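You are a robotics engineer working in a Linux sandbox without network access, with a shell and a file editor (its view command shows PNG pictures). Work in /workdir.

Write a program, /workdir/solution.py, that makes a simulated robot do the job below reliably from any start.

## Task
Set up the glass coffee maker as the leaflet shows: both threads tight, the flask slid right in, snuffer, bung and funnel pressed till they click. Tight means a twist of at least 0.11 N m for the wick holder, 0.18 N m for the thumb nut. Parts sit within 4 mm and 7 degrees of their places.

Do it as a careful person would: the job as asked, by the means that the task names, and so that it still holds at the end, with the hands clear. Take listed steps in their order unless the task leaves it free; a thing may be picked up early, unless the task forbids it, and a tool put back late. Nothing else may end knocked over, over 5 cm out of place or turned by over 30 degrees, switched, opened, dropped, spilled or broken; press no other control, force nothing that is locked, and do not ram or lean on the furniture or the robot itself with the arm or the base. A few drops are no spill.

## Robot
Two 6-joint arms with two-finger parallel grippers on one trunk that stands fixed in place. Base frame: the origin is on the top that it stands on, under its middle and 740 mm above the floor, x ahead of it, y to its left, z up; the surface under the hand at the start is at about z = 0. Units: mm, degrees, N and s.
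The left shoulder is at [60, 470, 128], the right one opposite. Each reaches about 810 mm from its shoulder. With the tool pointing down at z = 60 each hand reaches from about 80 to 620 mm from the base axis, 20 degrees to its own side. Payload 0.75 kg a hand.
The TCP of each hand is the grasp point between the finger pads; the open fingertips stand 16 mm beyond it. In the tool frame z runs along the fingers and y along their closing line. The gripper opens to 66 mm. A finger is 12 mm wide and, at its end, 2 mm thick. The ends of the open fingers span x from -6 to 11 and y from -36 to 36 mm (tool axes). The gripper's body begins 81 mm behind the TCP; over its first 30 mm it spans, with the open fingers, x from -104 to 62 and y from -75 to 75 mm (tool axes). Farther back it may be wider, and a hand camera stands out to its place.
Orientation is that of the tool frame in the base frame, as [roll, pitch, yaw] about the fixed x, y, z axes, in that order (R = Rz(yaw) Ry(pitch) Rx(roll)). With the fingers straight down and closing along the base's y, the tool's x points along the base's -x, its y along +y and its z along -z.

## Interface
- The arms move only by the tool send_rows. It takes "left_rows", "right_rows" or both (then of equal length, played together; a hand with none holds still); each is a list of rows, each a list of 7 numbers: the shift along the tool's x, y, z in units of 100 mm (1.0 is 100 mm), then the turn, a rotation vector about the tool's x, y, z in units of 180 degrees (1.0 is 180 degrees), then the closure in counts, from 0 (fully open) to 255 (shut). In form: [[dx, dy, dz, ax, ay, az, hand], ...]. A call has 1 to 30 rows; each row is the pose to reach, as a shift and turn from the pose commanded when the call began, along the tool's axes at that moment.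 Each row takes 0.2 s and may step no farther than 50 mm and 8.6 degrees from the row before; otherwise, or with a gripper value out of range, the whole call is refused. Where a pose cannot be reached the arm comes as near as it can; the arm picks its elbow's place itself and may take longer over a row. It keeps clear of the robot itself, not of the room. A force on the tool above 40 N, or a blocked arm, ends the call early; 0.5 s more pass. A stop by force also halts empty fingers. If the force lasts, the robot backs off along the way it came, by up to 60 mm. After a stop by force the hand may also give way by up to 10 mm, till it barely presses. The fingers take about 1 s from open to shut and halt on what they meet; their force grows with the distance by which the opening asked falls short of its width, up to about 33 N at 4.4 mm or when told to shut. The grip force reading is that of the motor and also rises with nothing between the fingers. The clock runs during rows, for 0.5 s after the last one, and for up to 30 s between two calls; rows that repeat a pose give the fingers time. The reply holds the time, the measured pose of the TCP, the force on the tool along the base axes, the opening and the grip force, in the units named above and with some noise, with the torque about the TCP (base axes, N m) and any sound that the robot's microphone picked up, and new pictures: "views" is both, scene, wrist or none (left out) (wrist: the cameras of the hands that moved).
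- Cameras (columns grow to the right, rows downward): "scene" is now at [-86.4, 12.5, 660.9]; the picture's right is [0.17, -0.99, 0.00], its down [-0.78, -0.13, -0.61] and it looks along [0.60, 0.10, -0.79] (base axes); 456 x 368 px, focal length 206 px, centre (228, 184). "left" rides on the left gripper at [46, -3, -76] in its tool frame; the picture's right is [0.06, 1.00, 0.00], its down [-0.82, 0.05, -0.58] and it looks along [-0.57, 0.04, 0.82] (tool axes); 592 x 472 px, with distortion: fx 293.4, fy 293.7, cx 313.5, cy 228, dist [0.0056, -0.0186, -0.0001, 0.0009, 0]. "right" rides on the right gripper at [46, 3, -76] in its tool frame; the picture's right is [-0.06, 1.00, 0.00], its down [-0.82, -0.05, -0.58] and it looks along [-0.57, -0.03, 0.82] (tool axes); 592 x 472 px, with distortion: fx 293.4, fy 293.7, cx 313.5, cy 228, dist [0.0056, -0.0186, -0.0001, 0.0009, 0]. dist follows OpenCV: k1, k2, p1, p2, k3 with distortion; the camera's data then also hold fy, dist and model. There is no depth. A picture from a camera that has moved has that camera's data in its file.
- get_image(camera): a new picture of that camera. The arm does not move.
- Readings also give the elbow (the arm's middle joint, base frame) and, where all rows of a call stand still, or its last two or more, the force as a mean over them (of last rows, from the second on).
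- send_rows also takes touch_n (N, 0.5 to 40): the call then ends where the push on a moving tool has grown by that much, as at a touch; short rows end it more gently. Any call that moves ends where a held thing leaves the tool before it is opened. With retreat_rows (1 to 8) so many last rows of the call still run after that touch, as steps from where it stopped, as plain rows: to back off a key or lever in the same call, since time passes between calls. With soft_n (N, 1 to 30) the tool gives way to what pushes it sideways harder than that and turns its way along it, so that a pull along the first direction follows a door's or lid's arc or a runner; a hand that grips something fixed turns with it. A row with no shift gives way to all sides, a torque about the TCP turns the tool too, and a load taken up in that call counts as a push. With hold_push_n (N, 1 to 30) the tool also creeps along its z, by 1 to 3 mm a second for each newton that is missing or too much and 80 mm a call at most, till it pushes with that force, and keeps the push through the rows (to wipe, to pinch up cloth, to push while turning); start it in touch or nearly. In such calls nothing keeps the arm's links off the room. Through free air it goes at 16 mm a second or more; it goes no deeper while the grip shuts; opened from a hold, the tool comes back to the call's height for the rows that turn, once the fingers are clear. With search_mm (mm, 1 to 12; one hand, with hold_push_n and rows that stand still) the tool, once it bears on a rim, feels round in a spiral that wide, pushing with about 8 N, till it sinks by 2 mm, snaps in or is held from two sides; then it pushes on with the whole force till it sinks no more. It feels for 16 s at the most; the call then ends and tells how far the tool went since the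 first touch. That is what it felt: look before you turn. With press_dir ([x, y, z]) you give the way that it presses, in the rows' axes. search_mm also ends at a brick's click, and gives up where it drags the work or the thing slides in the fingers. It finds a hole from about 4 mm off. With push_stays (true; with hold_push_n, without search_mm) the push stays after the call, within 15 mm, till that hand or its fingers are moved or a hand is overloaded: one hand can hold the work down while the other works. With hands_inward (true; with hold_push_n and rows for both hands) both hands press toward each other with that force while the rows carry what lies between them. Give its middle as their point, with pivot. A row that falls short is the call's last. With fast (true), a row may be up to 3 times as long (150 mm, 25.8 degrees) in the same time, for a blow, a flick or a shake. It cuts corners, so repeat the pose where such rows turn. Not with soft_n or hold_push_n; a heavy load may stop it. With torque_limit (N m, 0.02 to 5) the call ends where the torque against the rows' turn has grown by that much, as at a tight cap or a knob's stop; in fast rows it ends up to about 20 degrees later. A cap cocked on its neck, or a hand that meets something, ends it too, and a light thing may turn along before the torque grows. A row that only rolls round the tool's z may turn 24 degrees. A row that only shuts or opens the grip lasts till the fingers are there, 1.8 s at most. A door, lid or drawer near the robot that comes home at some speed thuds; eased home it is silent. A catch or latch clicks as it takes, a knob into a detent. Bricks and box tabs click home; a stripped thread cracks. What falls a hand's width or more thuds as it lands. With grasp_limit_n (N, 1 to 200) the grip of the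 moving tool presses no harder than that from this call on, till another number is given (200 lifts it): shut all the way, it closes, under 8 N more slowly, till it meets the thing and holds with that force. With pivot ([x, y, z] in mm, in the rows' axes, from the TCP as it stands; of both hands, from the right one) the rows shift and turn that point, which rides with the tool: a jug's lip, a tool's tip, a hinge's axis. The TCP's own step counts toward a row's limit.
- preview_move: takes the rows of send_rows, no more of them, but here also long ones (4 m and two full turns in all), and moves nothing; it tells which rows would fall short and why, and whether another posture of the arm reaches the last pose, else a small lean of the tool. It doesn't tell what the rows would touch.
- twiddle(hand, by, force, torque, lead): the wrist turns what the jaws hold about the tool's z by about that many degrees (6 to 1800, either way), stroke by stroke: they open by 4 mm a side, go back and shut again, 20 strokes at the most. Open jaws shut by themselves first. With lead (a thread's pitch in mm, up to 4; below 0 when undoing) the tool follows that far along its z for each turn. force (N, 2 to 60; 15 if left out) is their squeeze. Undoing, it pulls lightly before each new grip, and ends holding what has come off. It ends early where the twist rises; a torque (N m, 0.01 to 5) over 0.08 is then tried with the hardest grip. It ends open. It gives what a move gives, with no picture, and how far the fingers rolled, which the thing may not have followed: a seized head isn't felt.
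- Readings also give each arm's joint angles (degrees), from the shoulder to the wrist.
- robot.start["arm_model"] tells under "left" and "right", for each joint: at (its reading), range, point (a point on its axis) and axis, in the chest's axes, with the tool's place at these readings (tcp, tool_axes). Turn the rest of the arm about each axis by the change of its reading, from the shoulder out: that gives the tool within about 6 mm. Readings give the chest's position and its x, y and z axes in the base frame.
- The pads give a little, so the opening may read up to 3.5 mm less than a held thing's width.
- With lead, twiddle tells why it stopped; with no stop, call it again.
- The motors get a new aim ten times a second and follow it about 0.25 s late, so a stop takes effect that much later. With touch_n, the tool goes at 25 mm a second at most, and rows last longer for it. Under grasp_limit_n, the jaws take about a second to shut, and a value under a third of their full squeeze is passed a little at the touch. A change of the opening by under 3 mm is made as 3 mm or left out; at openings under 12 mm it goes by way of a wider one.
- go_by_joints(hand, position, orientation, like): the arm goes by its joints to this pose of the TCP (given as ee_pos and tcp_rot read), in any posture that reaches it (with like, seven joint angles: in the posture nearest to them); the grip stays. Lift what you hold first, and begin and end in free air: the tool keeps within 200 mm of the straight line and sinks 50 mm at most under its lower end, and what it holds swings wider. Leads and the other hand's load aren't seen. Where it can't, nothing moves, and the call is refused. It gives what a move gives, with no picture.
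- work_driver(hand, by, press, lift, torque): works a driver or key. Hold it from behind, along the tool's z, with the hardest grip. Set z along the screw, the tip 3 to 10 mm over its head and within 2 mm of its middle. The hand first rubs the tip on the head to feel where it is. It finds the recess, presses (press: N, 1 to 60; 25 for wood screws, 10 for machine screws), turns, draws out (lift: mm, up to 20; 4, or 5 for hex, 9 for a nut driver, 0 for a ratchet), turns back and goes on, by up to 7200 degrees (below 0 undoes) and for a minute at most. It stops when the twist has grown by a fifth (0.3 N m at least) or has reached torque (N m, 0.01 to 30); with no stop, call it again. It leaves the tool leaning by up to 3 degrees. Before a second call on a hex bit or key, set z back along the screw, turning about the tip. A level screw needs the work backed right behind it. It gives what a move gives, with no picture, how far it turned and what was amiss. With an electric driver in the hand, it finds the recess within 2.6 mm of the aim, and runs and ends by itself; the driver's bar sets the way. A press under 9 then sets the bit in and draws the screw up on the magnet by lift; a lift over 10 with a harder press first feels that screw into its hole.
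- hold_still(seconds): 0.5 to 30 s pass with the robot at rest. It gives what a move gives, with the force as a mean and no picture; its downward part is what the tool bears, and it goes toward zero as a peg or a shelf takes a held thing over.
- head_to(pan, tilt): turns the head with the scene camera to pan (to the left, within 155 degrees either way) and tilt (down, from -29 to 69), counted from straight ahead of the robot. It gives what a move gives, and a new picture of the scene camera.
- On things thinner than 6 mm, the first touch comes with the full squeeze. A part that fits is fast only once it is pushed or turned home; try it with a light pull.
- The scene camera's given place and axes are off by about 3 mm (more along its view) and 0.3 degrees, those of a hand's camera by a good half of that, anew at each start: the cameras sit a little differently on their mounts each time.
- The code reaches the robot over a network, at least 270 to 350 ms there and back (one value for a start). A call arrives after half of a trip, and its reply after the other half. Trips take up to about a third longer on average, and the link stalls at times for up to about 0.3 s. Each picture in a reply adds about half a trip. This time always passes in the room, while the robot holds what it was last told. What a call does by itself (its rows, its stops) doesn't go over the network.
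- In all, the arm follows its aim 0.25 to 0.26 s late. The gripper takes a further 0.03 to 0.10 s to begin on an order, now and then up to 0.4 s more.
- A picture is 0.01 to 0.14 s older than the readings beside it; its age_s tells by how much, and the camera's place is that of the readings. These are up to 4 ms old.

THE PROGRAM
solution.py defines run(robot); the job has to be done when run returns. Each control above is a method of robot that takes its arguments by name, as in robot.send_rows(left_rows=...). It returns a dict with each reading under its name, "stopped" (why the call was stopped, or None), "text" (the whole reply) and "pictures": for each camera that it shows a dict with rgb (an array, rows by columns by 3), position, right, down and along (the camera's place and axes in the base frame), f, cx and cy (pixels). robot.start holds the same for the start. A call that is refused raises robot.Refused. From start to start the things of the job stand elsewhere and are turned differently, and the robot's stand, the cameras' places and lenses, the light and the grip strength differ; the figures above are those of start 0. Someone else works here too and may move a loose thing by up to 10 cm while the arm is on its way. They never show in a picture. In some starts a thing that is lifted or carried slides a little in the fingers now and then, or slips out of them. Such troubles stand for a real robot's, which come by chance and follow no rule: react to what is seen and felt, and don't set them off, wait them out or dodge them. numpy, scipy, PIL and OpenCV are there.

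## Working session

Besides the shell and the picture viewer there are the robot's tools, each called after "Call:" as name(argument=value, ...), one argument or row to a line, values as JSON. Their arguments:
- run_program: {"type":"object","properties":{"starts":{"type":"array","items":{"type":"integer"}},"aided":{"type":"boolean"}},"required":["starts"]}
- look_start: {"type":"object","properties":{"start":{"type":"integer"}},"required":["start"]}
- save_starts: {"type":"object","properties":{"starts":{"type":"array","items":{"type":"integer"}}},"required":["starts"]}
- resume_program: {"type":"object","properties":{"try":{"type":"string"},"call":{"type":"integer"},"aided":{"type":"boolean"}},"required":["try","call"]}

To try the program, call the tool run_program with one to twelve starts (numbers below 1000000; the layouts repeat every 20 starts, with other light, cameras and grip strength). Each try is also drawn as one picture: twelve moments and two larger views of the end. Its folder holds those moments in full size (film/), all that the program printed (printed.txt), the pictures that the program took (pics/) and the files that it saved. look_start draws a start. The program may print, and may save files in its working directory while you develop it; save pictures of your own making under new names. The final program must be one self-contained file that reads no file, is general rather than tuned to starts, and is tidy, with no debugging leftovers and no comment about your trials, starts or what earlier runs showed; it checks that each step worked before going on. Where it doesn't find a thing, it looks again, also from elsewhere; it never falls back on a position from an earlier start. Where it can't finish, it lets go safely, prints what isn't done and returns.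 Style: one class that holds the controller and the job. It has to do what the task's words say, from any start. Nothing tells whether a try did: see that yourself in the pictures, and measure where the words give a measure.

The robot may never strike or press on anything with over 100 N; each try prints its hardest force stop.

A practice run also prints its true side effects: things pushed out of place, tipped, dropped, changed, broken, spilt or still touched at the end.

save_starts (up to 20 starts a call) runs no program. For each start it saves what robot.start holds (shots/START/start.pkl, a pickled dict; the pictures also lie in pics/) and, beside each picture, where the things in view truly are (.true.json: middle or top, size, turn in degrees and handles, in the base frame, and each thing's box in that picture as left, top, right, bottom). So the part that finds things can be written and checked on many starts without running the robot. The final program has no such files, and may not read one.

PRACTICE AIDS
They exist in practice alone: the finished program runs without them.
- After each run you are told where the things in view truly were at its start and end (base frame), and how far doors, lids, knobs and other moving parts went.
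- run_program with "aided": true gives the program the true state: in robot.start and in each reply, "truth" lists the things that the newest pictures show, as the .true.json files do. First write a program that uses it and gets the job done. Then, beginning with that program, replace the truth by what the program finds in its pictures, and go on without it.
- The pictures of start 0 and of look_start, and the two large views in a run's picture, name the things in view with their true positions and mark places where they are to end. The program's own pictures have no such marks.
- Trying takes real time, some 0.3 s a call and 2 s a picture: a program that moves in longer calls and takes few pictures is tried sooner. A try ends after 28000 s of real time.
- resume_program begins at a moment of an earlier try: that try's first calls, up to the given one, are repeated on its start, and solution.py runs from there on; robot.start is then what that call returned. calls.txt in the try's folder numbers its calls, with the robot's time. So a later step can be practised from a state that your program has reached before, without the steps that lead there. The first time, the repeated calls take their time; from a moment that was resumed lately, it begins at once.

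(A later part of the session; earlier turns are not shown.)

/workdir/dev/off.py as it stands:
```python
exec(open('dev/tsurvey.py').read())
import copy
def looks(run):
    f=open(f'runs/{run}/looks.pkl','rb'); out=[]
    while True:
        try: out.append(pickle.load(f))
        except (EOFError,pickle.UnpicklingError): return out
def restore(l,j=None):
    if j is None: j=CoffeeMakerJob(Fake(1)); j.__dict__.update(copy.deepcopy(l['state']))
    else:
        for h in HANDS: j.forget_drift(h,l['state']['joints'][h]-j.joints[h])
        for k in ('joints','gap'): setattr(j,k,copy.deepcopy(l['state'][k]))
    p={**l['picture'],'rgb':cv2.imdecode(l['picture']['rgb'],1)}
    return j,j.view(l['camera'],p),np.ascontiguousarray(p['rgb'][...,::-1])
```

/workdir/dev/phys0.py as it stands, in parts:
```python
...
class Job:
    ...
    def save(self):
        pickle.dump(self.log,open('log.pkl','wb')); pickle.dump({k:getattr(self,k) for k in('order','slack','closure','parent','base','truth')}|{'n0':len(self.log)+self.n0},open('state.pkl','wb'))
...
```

View /workdir/runs/059_start200/film.png

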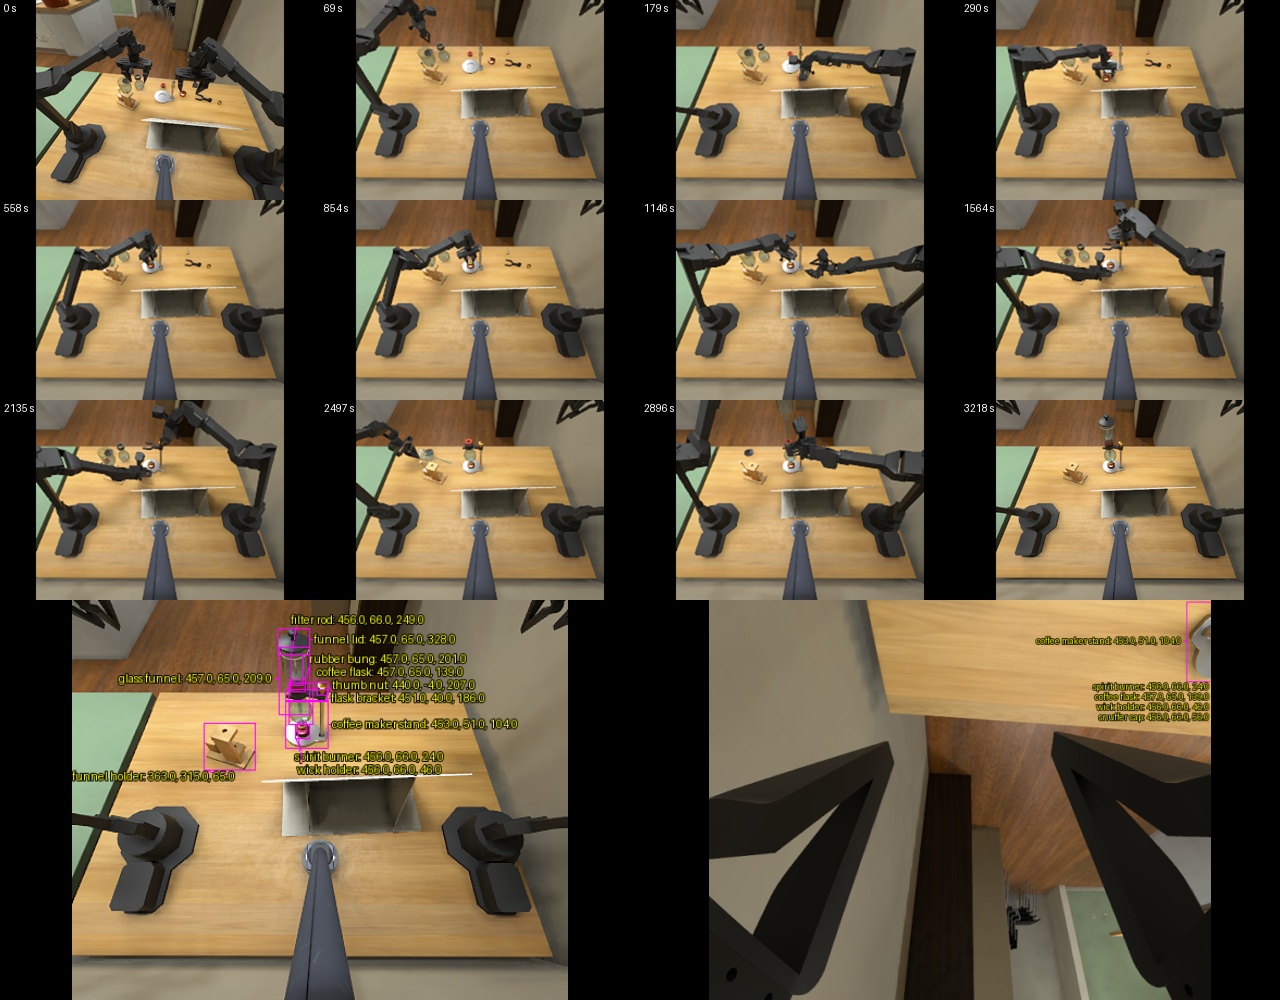

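```bash
cd /workdir && cmp solution.py old/final1.py && echo same && wc -l solution.py && ls runs | tail -15
```

```text
same
2114 solution.py
056_start119
057_start111
058_start111
059_start200
059_start201
059_start202
059_start203
059_start204
059_start205
059_start206
059_start207
059_start208
059_start209
059_start210
059_start211
```

Call:
run_program(
  starts=[212,213,214,215,216,217,218,219,220,221,222,223],
)

```text
start 212: the program ran to its end; ended at 1717 s after 775 calls; force stops 0; side effects: none; picture: runs/060_start212/film.png
truly, at the start (base frame, mm): coffee maker stand middle [192.0, -45.0, 104.0], turned 84.0 degrees; spirit burner middle [332.0, -188.0, 18.0], turned 120.0 degrees; flask bracket middle [133.0, -276.0, 10.0], turned 105.0 degrees; coffee flask middle [349.0, 193.0, 63.0], turned 82.0 degrees; filter rod middle [177.0, 205.0, 75.0], turned 53.0 degrees; funnel lid middle [307.0, 334.0, 17.0], turned 59.0 degrees; wick holder middle [229.0, -232.0, 14.0], turned 117.0 degrees; snuffer cap middle [219.0, -187.0, 9.0], turned 90.0 degrees; thumb nut middle [277.0, -396.0, 12.0], turned 102.0 degrees; rubber bung middle [288.0, 93.0, 12.0], turned 60.0 degrees; glass funnel middle [129.0, 141.0, 127.0], turned 53.0 degrees
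truly, at the end (base frame, mm): coffee maker stand middle [192.0, -45.0, 104.0], turned 84.0 degrees; spirit burner middle [193.0, -30.0, 24.0], turned 140.0 degrees; flask bracket middle [192.0, -56.0, 186.0], turned 83.0 degrees; coffee flask middle [194.0, -31.0, 139.0], turned 104.0 degrees; filter rod middle [194.0, -32.0, 249.0], turned 118.0 degrees; funnel lid middle [194.0, -31.0, 328.0], turned 91.0 degrees; wick holder middle [193.0, -30.0, 46.0], turned -53.0 degrees; thumb nut middle [186.0, -101.0, 207.0], turned -164.0 degrees; rubber bung middle [194.0, -31.0, 201.0], turned 152.0 degrees; glass funnel middle [194.0, -31.0, 209.0], turned 113.0 degrees
The coffee maker is set up.

start 213: the program ran to its end; ended at 1695 s after 776 calls; force stops 0; side effects: none; picture: runs/060_start213/film.png
truly, at the start (base frame, mm): coffee maker stand middle [145.0, 32.0, 104.0], turned 71.0 degrees; spirit burner middle [251.0, -133.0, 18.0], turned 102.0 degrees; flask bracket middle [239.0, -300.0, 10.0], turned 64.0 degrees; coffee flask middle [186.0, 222.0, 63.0], turned 79.0 degrees; filter rod middle [39.0, 309.0, 75.0], turned 78.0 degrees; funnel lid middle [305.0, 333.0, 17.0], turned 93.0 degrees; wick holder middle [361.0, -90.0, 14.0], turned 128.0 degrees; snuffer cap middle [346.0, -184.0, 9.0], turned 110.0 degrees; thumb nut middle [186.0, -432.0, 12.0], turned 98.0 degrees; rubber bung middle [281.0, 133.0, 12.0], turned 72.0 degrees; glass funnel middle [22.0, 231.0, 127.0], turned 78.0 degrees; funnel holder middle [24.0, 261.0, 65.0], turned 78.0 degrees
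truly, at the end (base frame, mm): coffee maker stand middle [143.0, 30.0, 104.0], turned 70.0 degrees; spirit burner middle [149.0, 44.0, 24.0], turned -73.0 degrees; flask bracket middle [139.0, 20.0, 186.0], turned 70.0 degrees; coffee flask middle [148.0, 44.0, 139.0], turned 28.0 degrees; filter rod middle [147.0, 44.0, 249.0], turned -170.0 degrees; funnel lid middle [148.0, 44.0, 328.0], turned -57.0 degrees; thumb nut middle [124.0, -23.0, 207.0], turned -51.0 degrees; rubber bung middle [148.0, 44.0, 201.0], turned 160.0 degrees; glass funnel middle [148.0, 44.0, 209.0], turned -151.0 degrees
The coffee maker is set up.

start 214: the program ran to its end; ended at 1535 s after 731 calls; force stops 0; side effects: none; picture: runs/060_start214/film.png
truly, at the start (base frame, mm): coffee maker stand middle [212.0, 1.0, 104.0], turned 69.0 degrees; spirit burner middle [279.0, -258.0, 18.0], turned 83.0 degrees; flask bracket middle [201.0, -305.0, 10.0], turned 92.0 degrees; coffee flask middle [238.0, 160.0, 63.0], turned 97.0 degrees; filter rod middle [17.0, 233.0, 75.0], turned 109.0 degrees; funnel lid middle [270.0, 288.0, 17.0], turned 60.0 degrees; wick holder middle [217.0, -180.0, 14.0], turned 73.0 degrees; snuffer cap middle [286.0, -169.0, 9.0], turned 69.0 degrees; thumb nut middle [303.0, -349.0, 12.0], turned 79.0 degrees; rubber bung middle [356.0, 39.0, 12.0], turned 88.0 degrees; glass funnel middle [43.0, 157.0, 127.0], turned 109.0 degrees
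truly, at the end (base frame, mm): coffee maker stand middle [212.0, 0.0, 104.0], turned 69.0 degrees; spirit burner middle [217.0, 15.0, 24.0], turned 36.0 degrees; flask bracket middle [207.0, -10.0, 186.0], turned 70.0 degrees; coffee flask middle [216.0, 14.0, 139.0], turned 149.0 degrees; filter rod middle [215.0, 14.0, 249.0], turned -151.0 degrees; funnel lid middle [215.0, 14.0, 328.0], turned 121.0 degrees; thumb nut middle [192.0, -53.0, 207.0], turned -140.0 degrees; rubber bung middle [216.0, 14.0, 201.0], turned 122.0 degrees; glass funnel middle [216.0, 14.0, 209.0], turned -147.0 degrees
The coffee maker is set up.

start 215: the program ran to its end; ended at 1995 s after 882 calls; force stops 0; side effects: none; picture: runs/060_start215/film.png
truly, at the start (base frame, mm): coffee maker stand middle [125.0, -93.0, 104.0], turned 94.0 degrees; spirit burner middle [265.0, -264.0, 18.0], turned 73.0 degrees; flask bracket middle [126.0, -290.0, 10.0], turned 78.0 degrees; coffee flask middle [137.0, 58.0, 63.0], turned 94.0 degrees; filter rod middle [41.0, 259.0, 75.0], turned 101.0 degrees; funnel lid middle [250.0, 297.0, 17.0], turned 61.0 degrees; wick holder middle [273.0, -193.0, 14.0], turned 126.0 degrees; snuffer cap middle [286.0, -353.0, 9.0], turned 97.0 degrees; thumb nut middle [256.0, -441.0, 12.0], turned 123.0 degrees; rubber bung middle [295.0, -24.0, 12.0], turned 127.0 degrees; glass funnel middle [56.0, 180.0, 127.0], turned 101.0 degrees
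truly, at the end (base frame, mm): coffee maker stand middle [125.0, -93.0, 104.0], turned 93.0 degrees; spirit burner middle [124.0, -79.0, 24.0], turned -35.0 degrees; flask bracket middle [126.0, -105.0, 186.0], turned 93.0 degrees; coffee flask middle [125.0, -80.0, 139.0], turned 5.0 degrees; filter rod middle [125.0, -79.0, 249.0], turned -166.0 degrees; funnel lid middle [124.0, -80.0, 328.0], turned 99.0 degrees; thumb nut middle [128.0, -150.0, 207.0], turned 144.0 degrees; rubber bung middle [125.0, -80.0, 201.0], turned 21.0 degrees; glass funnel middle [125.0, -80.0, 209.0], turned -165.0 degrees
The coffee maker is set up.

start 216: the program ran to its end; ended at 1574 s after 758 calls; force stops 0; side effects: none; picture: runs/060_start216/film.png
truly, at the start (base frame, mm): coffee maker stand middle [205.0, -32.0, 104.0], turned 96.0 degrees; spirit burner middle [303.0, -201.0, 18.0], turned 97.0 degrees; flask bracket middle [194.0, -228.0, 10.0], turned 59.0 degrees; coffee flask middle [234.0, 165.0, 63.0], turned 91.0 degrees; filter rod middle [100.0, 320.0, 75.0], turned 71.0 degrees; funnel lid middle [276.0, 276.0, 17.0], turned 119.0 degrees; wick holder middle [354.0, -16.0, 14.0], turned 115.0 degrees; snuffer cap middle [283.0, -264.0, 9.0], turned 99.0 degrees; thumb nut middle [387.0, -332.0, 12.0], turned 91.0 degrees; rubber bung middle [359.0, 143.0, 12.0], turned 73.0 degrees; glass funnel middle [74.0, 244.0, 127.0], turned 71.0 degrees; funnel holder middle [80.0, 274.0, 65.0], turned 71.0 degrees
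truly, at the end (base frame, mm): coffee maker stand middle [230.0, -89.0, 104.0], turned 99.0 degrees; spirit burner middle [227.0, -73.0, 24.0], turned -178.0 degrees; flask bracket middle [232.0, -100.0, 186.0], turned 98.0 degrees; coffee flask middle [228.0, -74.0, 139.0], turned -119.0 degrees; filter rod middle [229.0, -73.0, 249.0], turned 146.0 degrees; funnel lid middle [229.0, -74.0, 328.0], turned 16.0 degrees; wick holder middle [227.0, -73.0, 46.0], turned -51.0 degrees; thumb nut middle [239.0, -145.0, 207.0], turned 103.0 degrees; rubber bung middle [228.0, -74.0, 201.0], turned 124.0 degrees; glass funnel middle [228.0, -74.0, 209.0], turned 155.0 degrees
install (snuffer): the snuffer slid in the fingers and has been put back
The coffee maker is set up.

start 217: the program ran to its end; ended at 1775 s after 840 calls; force stops 0; side effects: none; picture: runs/060_start217/film.png
truly, at the start (base frame, mm): coffee maker stand middle [205.0, -12.0, 104.0], turned -130.0 degrees; spirit burner middle [-26.0, 125.0, 18.0], turned -89.0 degrees; flask bracket middle [151.0, 172.0, 10.0], turned -62.0 degrees; coffee flask middle [112.0, -210.0, 63.0], turned -106.0 degrees; filter rod middle [278.0, -371.0, 75.0], turned -123.0 degrees; funnel lid middle [9.0, -322.0, 17.0], turned -107.0 degrees; wick holder middle [44.0, 101.0, 14.0], turned -114.0 degrees; snuffer cap middle [15.0, 208.0, 9.0], turned -71.0 degrees; thumb nut middle [110.0, 301.0, 12.0], turned -63.0 degrees; rubber bung middle [49.0, -94.0, 12.0], turned -108.0 degrees; glass funnel middle [321.0, -304.0, 127.0], turned -123.0 degrees; leaflet middle [499.0, 55.0, 133.0], turned -98.0 degrees; funnel holder middle [308.0, -331.0, 65.0], turned -123.0 degrees
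truly, at the end (base frame, mm): coffee maker stand middle [206.0, -11.0, 104.0], turned -130.0 degrees; spirit burner middle [197.0, -24.0, 24.0], turned 128.0 degrees; flask bracket middle [214.0, -4.0, 186.0], turned -129.0 degrees; coffee flask middle [198.0, -23.0, 139.0], turned -117.0 degrees; filter rod middle [198.0, -23.0, 249.0], turned -20.0 degrees; funnel lid middle [199.0, -23.0, 328.0], turned 103.0 degrees; wick holder middle [197.0, -24.0, 46.0], turned 103.0 degrees; thumb nut middle [242.0, 32.0, 207.0], turned -9.0 degrees; rubber bung middle [198.0, -23.0, 201.0], turned -157.0 degrees; glass funnel middle [198.0, -23.0, 209.0], turned -9.0 degrees; funnel holder middle [308.0, -332.0, 65.0], turned -123.0 degrees
install (lid): the right arm was stopped: out of reach
install (lid): the right arm was stopped: out of reach
The coffee maker is set up.

start 218: the program ran to its end; ended at 1790 s after 803 calls; force stops 0; side effects: none; picture: runs/060_start218/film.png
truly, at the start (base frame, mm): coffee maker stand middle [166.0, -20.0, 104.0], turned 110.0 degrees; spirit burner middle [371.0, -196.0, 18.0], turned 89.0 degrees; flask bracket middle [194.0, -303.0, 10.0], turned 107.0 degrees; coffee flask middle [345.0, 201.0, 63.0], turned 105.0 degrees; filter rod middle [97.0, 255.0, 75.0], turned 59.0 degrees; funnel lid middle [300.0, 319.0, 17.0], turned 119.0 degrees; wick holder middle [303.0, -113.0, 14.0], turned 99.0 degrees; snuffer cap middle [354.0, -319.0, 9.0], turned 117.0 degrees; thumb nut middle [233.0, -414.0, 12.0], turned 126.0 degrees; rubber bung middle [317.0, 12.0, 12.0], turned 65.0 degrees; glass funnel middle [56.0, 186.0, 127.0], turned 59.0 degrees
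truly, at the end (base frame, mm): coffee maker stand middle [166.0, -21.0, 104.0], turned 110.0 degrees; spirit burner middle [161.0, -7.0, 24.0], turned 83.0 degrees; flask bracket middle [171.0, -31.0, 186.0], turned 109.0 degrees; coffee flask middle [163.0, -7.0, 139.0], turned -94.0 degrees; filter rod middle [163.0, -8.0, 249.0], turned 133.0 degrees; funnel lid middle [164.0, -7.0, 328.0], turned -20.0 degrees; thumb nut middle [186.0, -74.0, 207.0], turned 177.0 degrees; rubber bung middle [163.0, -7.0, 201.0], turned 51.0 degrees; glass funnel middle [163.0, -7.0, 209.0], turned 101.0 degrees
install (thumb nut): the thumb nut is not where it was
install (flask): the flask slipped out of the fingers
install (flask): the flask slipped out of the fingers
The coffee maker is set up.

start 219: the program ran to its end; ended at 1682 s after 779 calls; force stops 0; side effects: none; picture: runs/060_start219/film.png
truly, at the start (base frame, mm): coffee maker stand middle [151.0, -50.0, 104.0], turned 72.0 degrees; spirit burner middle [259.0, -195.0, 18.0], turned 115.0 degrees; flask bracket middle [59.0, -242.0, 10.0], turned 59.0 degrees; coffee flask middle [265.0, 195.0, 63.0], turned 66.0 degrees; filter rod middle [35.0, 252.0, 75.0], turned 67.0 degrees; funnel lid middle [182.0, 334.0, 17.0], turned 98.0 degrees; wick holder middle [287.0, -87.0, 14.0], turned 100.0 degrees; thumb nut middle [164.0, -360.0, 12.0], turned 89.0 degrees; rubber bung middle [276.0, 89.0, 12.0], turned 91.0 degrees; glass funnel middle [3.0, 178.0, 127.0], turned 67.0 degrees
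truly, at the end (base frame, mm): coffee maker stand middle [151.0, -50.0, 104.0], turned 72.0 degrees; spirit burner middle [155.0, -35.0, 24.0], turned 75.0 degrees; flask bracket middle [148.0, -61.0, 186.0], turned 71.0 degrees; coffee flask middle [156.0, -37.0, 139.0], turned 76.0 degrees; filter rod middle [155.0, -37.0, 249.0], turned 159.0 degrees; funnel lid middle [156.0, -36.0, 328.0], turned -40.0 degrees; thumb nut middle [134.0, -104.0, 207.0], turned 32.0 degrees; rubber bung middle [156.0, -37.0, 201.0], turned 12.0 degrees; glass funnel middle [156.0, -37.0, 209.0], turned 153.0 degrees
The coffee maker is set up.

start 220: the program ran to its end; ended at 2912 s after 1471 calls; force stops 0; side effects: none; picture: runs/060_start220/film.png
truly, at the start (base frame, mm): coffee maker stand middle [453.0, 55.0, 104.0], turned 81.0 degrees; spirit burner middle [502.0, -86.0, 18.0], turned 71.0 degrees; flask bracket middle [481.0, -243.0, 10.0], turned 75.0 degrees; coffee flask middle [527.0, 266.0, 63.0], turned 58.0 degrees; filter rod middle [384.0, 361.0, 75.0], turned 69.0 degrees; funnel lid middle [590.0, 402.0, 17.0], turned 74.0 degrees; wick holder middle [579.0, -5.0, 14.0], turned 120.0 degrees; snuffer cap middle [588.0, -217.0, 9.0], turned 84.0 degrees; thumb nut middle [452.0, -352.0, 12.0], turned 68.0 degrees; rubber bung middle [569.0, 77.0, 12.0], turned 67.0 degrees; glass funnel middle [355.0, 286.0, 127.0], turned 69.0 degrees; leaflet middle [174.0, -92.0, 133.0], turned 92.0 degrees; funnel holder middle [362.0, 315.0, 65.0], turned 69.0 degrees
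truly, at the end (base frame, mm): coffee maker stand middle [453.0, 50.0, 104.0], turned 76.0 degrees; spirit burner middle [458.0, 64.0, 24.0], turned 40.0 degrees; flask bracket middle [451.0, 39.0, 186.0], turned 75.0 degrees; coffee flask middle [458.0, 64.0, 139.0], turned -2.0 degrees; filter rod middle [457.0, 63.0, 249.0], turned 79.0 degrees; funnel lid middle [457.0, 64.0, 328.0], turned -19.0 degrees; wick holder middle [458.0, 64.0, 46.0], turned 119.0 degrees; snuffer cap middle [458.0, 64.0, 56.0], turned -132.0 degrees; thumb nut middle [439.0, -6.0, 207.0], turned 21.0 degrees; rubber bung middle [458.0, 64.0, 201.0], turned 25.0 degrees; glass funnel middle [458.0, 64.0, 209.0], turned 44.0 degrees; funnel holder middle [363.0, 315.0, 65.0], turned 69.0 degrees
install (funnel): the funnel has to be brought up anew
install (funnel): the funnel is not where it was
install (funnel): the funnel does not come into line
install (funnel): the funnel is not where it was
The coffee maker is set up.

start 221: the program ran to its end; ended at 1533 s after 745 calls; force stops 0; side effects: none; picture: runs/060_start221/film.png
truly, at the start (base frame, mm): coffee maker stand middle [221.0, -12.0, 104.0], turned 94.0 degrees; spirit burner middle [297.0, -221.0, 18.0], turned 106.0 degrees; flask bracket middle [101.0, -177.0, 10.0], turned 104.0 degrees; coffee flask middle [233.0, 204.0, 63.0], turned 69.0 degrees; filter rod middle [100.0, 288.0, 75.0], turned 57.0 degrees; funnel lid middle [243.0, 323.0, 17.0], turned 119.0 degrees; wick holder middle [354.0, 8.0, 14.0], turned 67.0 degrees; snuffer cap middle [257.0, -321.0, 9.0], turned 61.0 degrees; thumb nut middle [168.0, -379.0, 12.0], turned 70.0 degrees; rubber bung middle [351.0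, 95.0, 12.0], turned 110.0 degrees; glass funnel middle [56.0, 221.0, 127.0], turned 57.0 degrees; funnel holder middle [70.0, 248.0, 65.0], turned 57.0 degrees
truly, at the end (base frame, mm): coffee maker stand middle [225.0, -16.0, 104.0], turned 89.0 degrees; spirit burner middle [225.0, 0.0, 24.0], turned -157.0 degrees; flask bracket middle [225.0, -27.0, 186.0], turned 88.0 degrees; coffee flask middle [226.0, -2.0, 139.0], turned 65.0 degrees; filter rod middle [226.0, -2.0, 249.0], turned 140.0 degrees; funnel lid middle [226.0, -3.0, 328.0], turned -174.0 degrees; wick holder middle [225.0, 0.0, 46.0], turned 24.0 degrees; thumb nut middle [224.0, -73.0, 207.0], turned -82.0 degrees; rubber bung middle [226.0, -2.0, 201.0], turned 108.0 degrees; glass funnel middle [226.0, -2.0, 209.0], turned 158.0 degrees
The coffee maker is set up.

start 222: the program ran to its end; ended at 1780 s after 824 calls; force stops 0; side effects: none; picture: runs/060_start222/film.png
truly, at the start (base frame, mm): coffee maker stand middle [163.0, -26.0, 104.0], turned 71.0 degrees; spirit burner middle [317.0, -198.0, 18.0], turned 99.0 degrees; flask bracket middle [112.0, -303.0, 10.0], turned 91.0 degrees; coffee flask middle [317.0, 217.0, 63.0], turned 73.0 degrees; filter rod middle [150.0, 244.0, 75.0], turned 61.0 degrees; funnel lid middle [323.0, 324.0, 17.0], turned 84.0 degrees; wick holder middle [244.0, -193.0, 14.0], turned 100.0 degrees; snuffer cap middle [251.0, -255.0, 9.0], turned 113.0 degrees; thumb nut middle [290.0, -336.0, 12.0], turned 70.0 degrees; rubber bung middle [328.0, 118.0, 12.0], turned 89.0 degrees; glass funnel middle [111.0, 174.0, 127.0], turned 61.0 degrees; funnel holder middle [122.0, 202.0, 65.0], turned 61.0 degrees
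truly, at the end (base frame, mm): coffee maker stand middle [163.0, -26.0, 104.0], turned 71.0 degrees; spirit burner middle [168.0, -12.0, 24.0], turned -48.0 degrees; flask bracket middle [160.0, -37.0, 186.0], turned 70.0 degrees; coffee flask middle [169.0, -13.0, 139.0], turned 84.0 degrees; filter rod middle [169.0, -13.0, 249.0], turned 99.0 degrees; funnel lid middle [169.0, -13.0, 328.0], turned 124.0 degrees; thumb nut middle [144.0, -80.0, 207.0], turned -159.0 degrees; rubber bung middle [169.0, -13.0, 201.0], turned 68.0 degrees; glass funnel middle [169.0, -13.0, 209.0], turned 133.0 degrees
The coffee maker is set up.

start 223: the program ran to its end; ended at 1687 s after 778 calls; force stops 0; side effects: none; picture: runs/060_start223/film.png
truly, at the start (base frame, mm): coffee maker stand middle [216.0, -45.0, 104.0], turned 115.0 degrees; spirit burner middle [346.0, -193.0, 18.0], turned 116.0 degrees; flask bracket middle [227.0, -281.0, 10.0], turned 87.0 degrees; coffee flask middle [287.0, 195.0, 63.0], turned 103.0 degrees; filter rod middle [69.0, 225.0, 75.0], turned 109.0 degrees; funnel lid middle [219.0, 372.0, 17.0], turned 122.0 degrees; wick holder middle [356.0, -92.0, 14.0], turned 65.0 degrees; snuffer cap middle [292.0, -339.0, 9.0], turned 91.0 degrees; thumb nut middle [304.0, -394.0, 12.0], turned 92.0 degrees; rubber bung middle [348.0, 106.0, 12.0], turned 98.0 degrees; glass funnel middle [96.0, 150.0, 127.0], turned 109.0 degrees
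truly, at the end (base frame, mm): coffee maker stand middle [217.0, -46.0, 104.0], turned 115.0 degrees; spirit burner middle [210.0, -32.0, 24.0], turned 75.0 degrees; flask bracket middle [222.0, -56.0, 186.0], turned 115.0 degrees; coffee flask middle [210.0, -33.0, 139.0], turned 66.0 degrees; filter rod middle [210.0, -33.0, 249.0], turned -175.0 degrees; funnel lid middle [211.0, -33.0, 328.0], turned -25.0 degrees; thumb nut middle [241.0, -97.0, 207.0], turned -83.0 degrees; rubber bung middle [210.0, -33.0, 201.0], turned 129.0 degrees; glass funnel middle [210.0, -33.0, 209.0], turned 65.0 degrees
install (wick holder): the wick holder slipped out of the fingers
The coffee maker is set up.
```

```bash
cd /workdir && cmp solution.py old/final1.py && echo same && ls runs/060_start216 && cat dev/t45.py 2>/dev/null || cat t45.py
```

```text
same
calls.txt
film
film.png
pics
printed.txt
solution.py
"""true thread angles: wick against burner, nut against stand"""
exec(open('dev/off.py').read()); import glob
for run in sorted(sum([glob.glob(f'runs/{r}_start*') for r in sys.argv[1:]],[])):
    out=[]
    L=looks(run[5:])
    if not L: continue
    for n,b in ((WICK,BURNER),(NUT,STAND)):
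        tot=None; seq=[]
        for l in L:
            d={TN.get(t['name']):t for t in l['truth'] or []}; s=l['state']
            if n in d and b in d and s['parent'][n]==b:
                a=d[b]['yaw']-d[n]['yaw']
                if tot is None: tot=0; p=a; pt=0
                else:
                    dt=s['turned'][n]-pt; step=(a-p); 
                    if dt>236 or n==WICK and dt>100 and s['turned'][n]==600: dt=60
                    step=dt+wrap(step-dt); tot+=step; p=a; pt=s['turned'][n]
        out.append(f"{n[:4]} {tot} of {L[-1]['state']['turned'][n]:.0f} ({L[-1]['state']['tightness'][n]:.2f})")
    print(run[5:],' | '.join(out))
```

View /workdir/runs/060_start216/film.png

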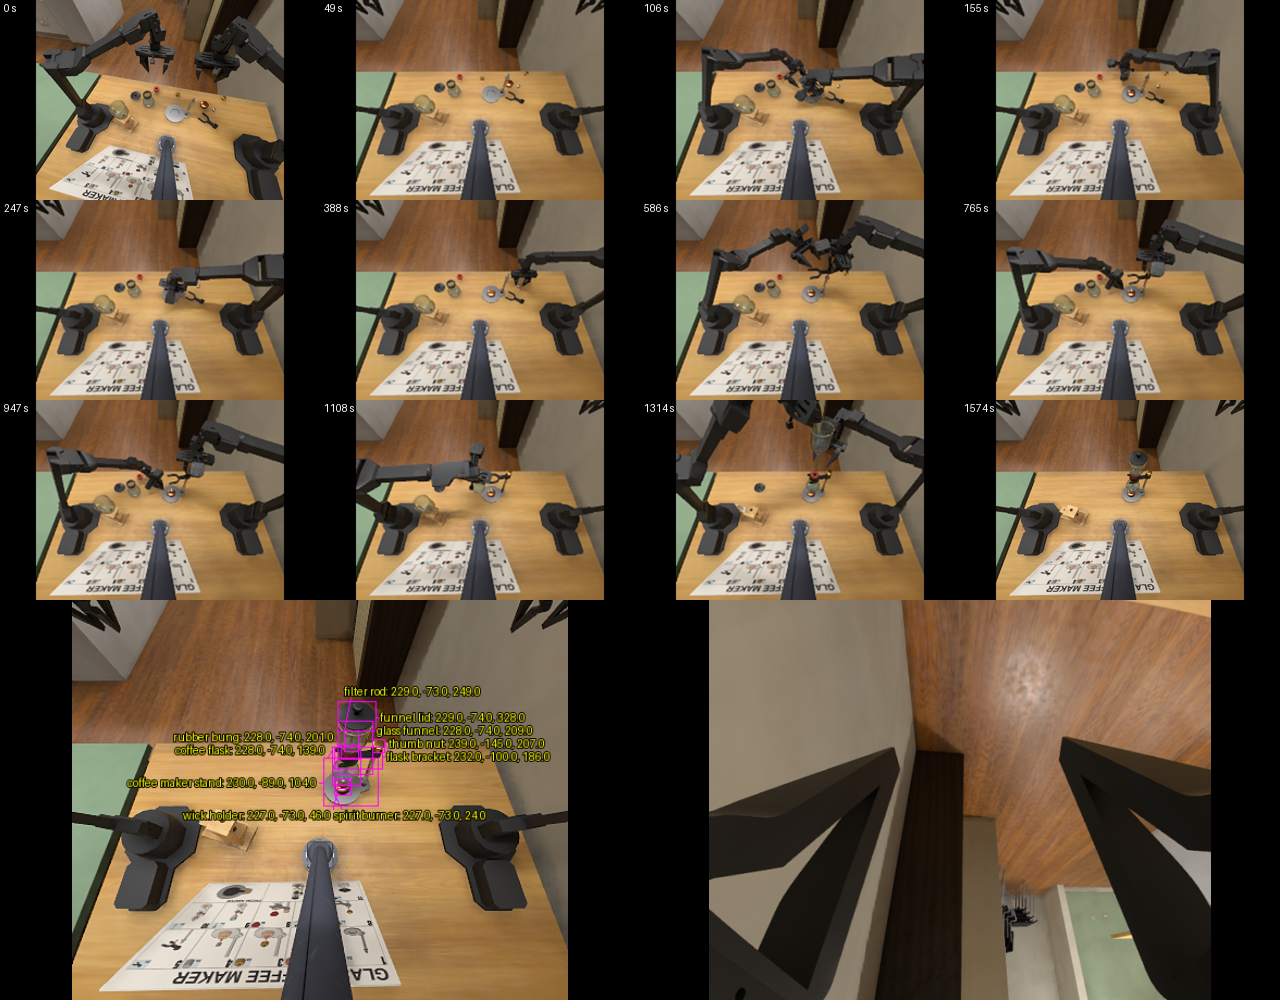

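```bash
cd /workdir; ls runs/060_start216/film runs/060_start216/pics | head -30; ls runs/060_start216/pics | wc -l; grep -n "^class \|^def run" solution.py; python3 dev/t45.py 056 2>&1 | tail -14; head -30 runs/060_start216/calls.txt | cut -c1-150
```

```text
runs/060_start216/film:
00_0s.png
01_49s.png
02_106s.png
03_155s.png
04_247s.png
05_388s.png
06_586s.png
07_765s.png
08_947s.png
09_1108s.png
10_1314s.png
11_1574s.png

runs/060_start216/pics:
000_left.json
000_left.png
000_right.json
000_right.png
000_scene.json
000_scene.png
001_scene.json
001_scene.png
005_scene.json
005_scene.png
006_left.json
006_left.png
008_right.json
008_right.png
011_left.json
310
773:class CoffeeMakerJob:
2113:def run(robot):
056_start100 wick 720.0 of 780 (0.13) | thum 2199.0 of 2194 (0.31)
056_start102 wick 720.0 of 900 (0.20) | thum 2181.0 of 2181 (0.35)
056_start104 wick 720.0 of 840 (0.15) | thum 2182.0 of 2176 (0.32)
056_start111 wick 719.0 of 780 (0.15) | thum 2194.0 of 2197 (0.32)
056_start112 wick 719.0 of 780 (0.13) | thum 2178.0 of 2183 (0.29)
056_start113 wick 720.0 of 810 (0.16) | thum 2179.0 of 2174 (0.29)
056_start114 wick 720.0 of 810 (0.15) | thum 2193.0 of 2197 (0.32)
056_start115 wick 719.0 of 795 (0.20) | thum 2191.0 of 2192 (0.29)
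056_start116 wick 719.0 of 810 (0.15) | thum 2180.0 of 2177 (0.31)
056_start117 wick 720.0 of 810 (0.13) | thum 2184.0 of 2183 (0.36)
056_start118 wick 721.0 of 870 (0.17) | thum 2178.0 of 2181 (0.29)
056_start119 wick 720.0 of 840 (0.13) | thum 2195.0 of 2193 (0.31)
1 1.3 s head_to
2 6.1 s send_rows
3 10.8 s send_rows
4 11.1 s get_image
5 18.6 s get_image
6 19.2 s get_image
7 25.5 s send_rows
8 25.8 s get_image
9 34.1 s send_rows
10 40.0 s send_rows
11 40.3 s get_image
12 48.8 s send_rows
13 49.1 s get_image
14 58.6 s send_rows
15 58.9 s get_image
16 64.9 s send_rows
17 65.2 s get_image
18 69.2 s send_rows
19 69.5 s get_image
20 71.7 s send_rows
21 72.8 s send_rows
22 74.0 s send_rows
23 75.2 s send_rows
24 76.4 s send_rows
25 78.3 s send_rows
26 81.1 s send_rows
27 81.4 s get_image
28 90.1 s send_rows
29 91.1 s send_rows
30 91.4 s get_image
```

```bash
cd /workdir && cat > dev/t70.py <<'EOF'
"""mosaic of the last film frame of runs"""
import sys, glob
from PIL import Image, ImageDraw
runs=sorted(sum([glob.glob(f'runs/{r}_start*') for r in sys.argv[1:]],[]))
W,H=300,242
im=Image.new('RGB',(W*6,H*((len(runs)+5)//6)))
for i,r in enumerate(runs):
    f=sorted(glob.glob(r+'/film/*.png'))[-1]
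    p=Image.open(f).convert('RGB').resize((W,H),Image.LANCZOS)
    ImageDraw.Draw(p).text((3,3),r[-3:],fill=(255,255,0))
    im.paste(p,(W*(i%6),H*(i//6)))
im.save('pics/ends.png')
EOF
python3 dev/t70.py 059 060; python3 - <<'EOF'
from PIL import Image
a=[Image.open('/workdir/runs/060_start216/pics/'+n).convert('RGB') for n in ('000_scene.png','001_scene.png','005_scene.png')]+[Image.open('/workdir/runs/060_start216/film/'+n).convert('RGB').resize((456,368)) for n in ('01_49s.png',)]
im=Image.new('RGB',(456*2,368*2))
for i,p in enumerate(a): im.paste(p,(456*(i%2),368*(i//2)))
im.save('/workdir/pics/s216.png')
EOF
```

```text
(no output)
```

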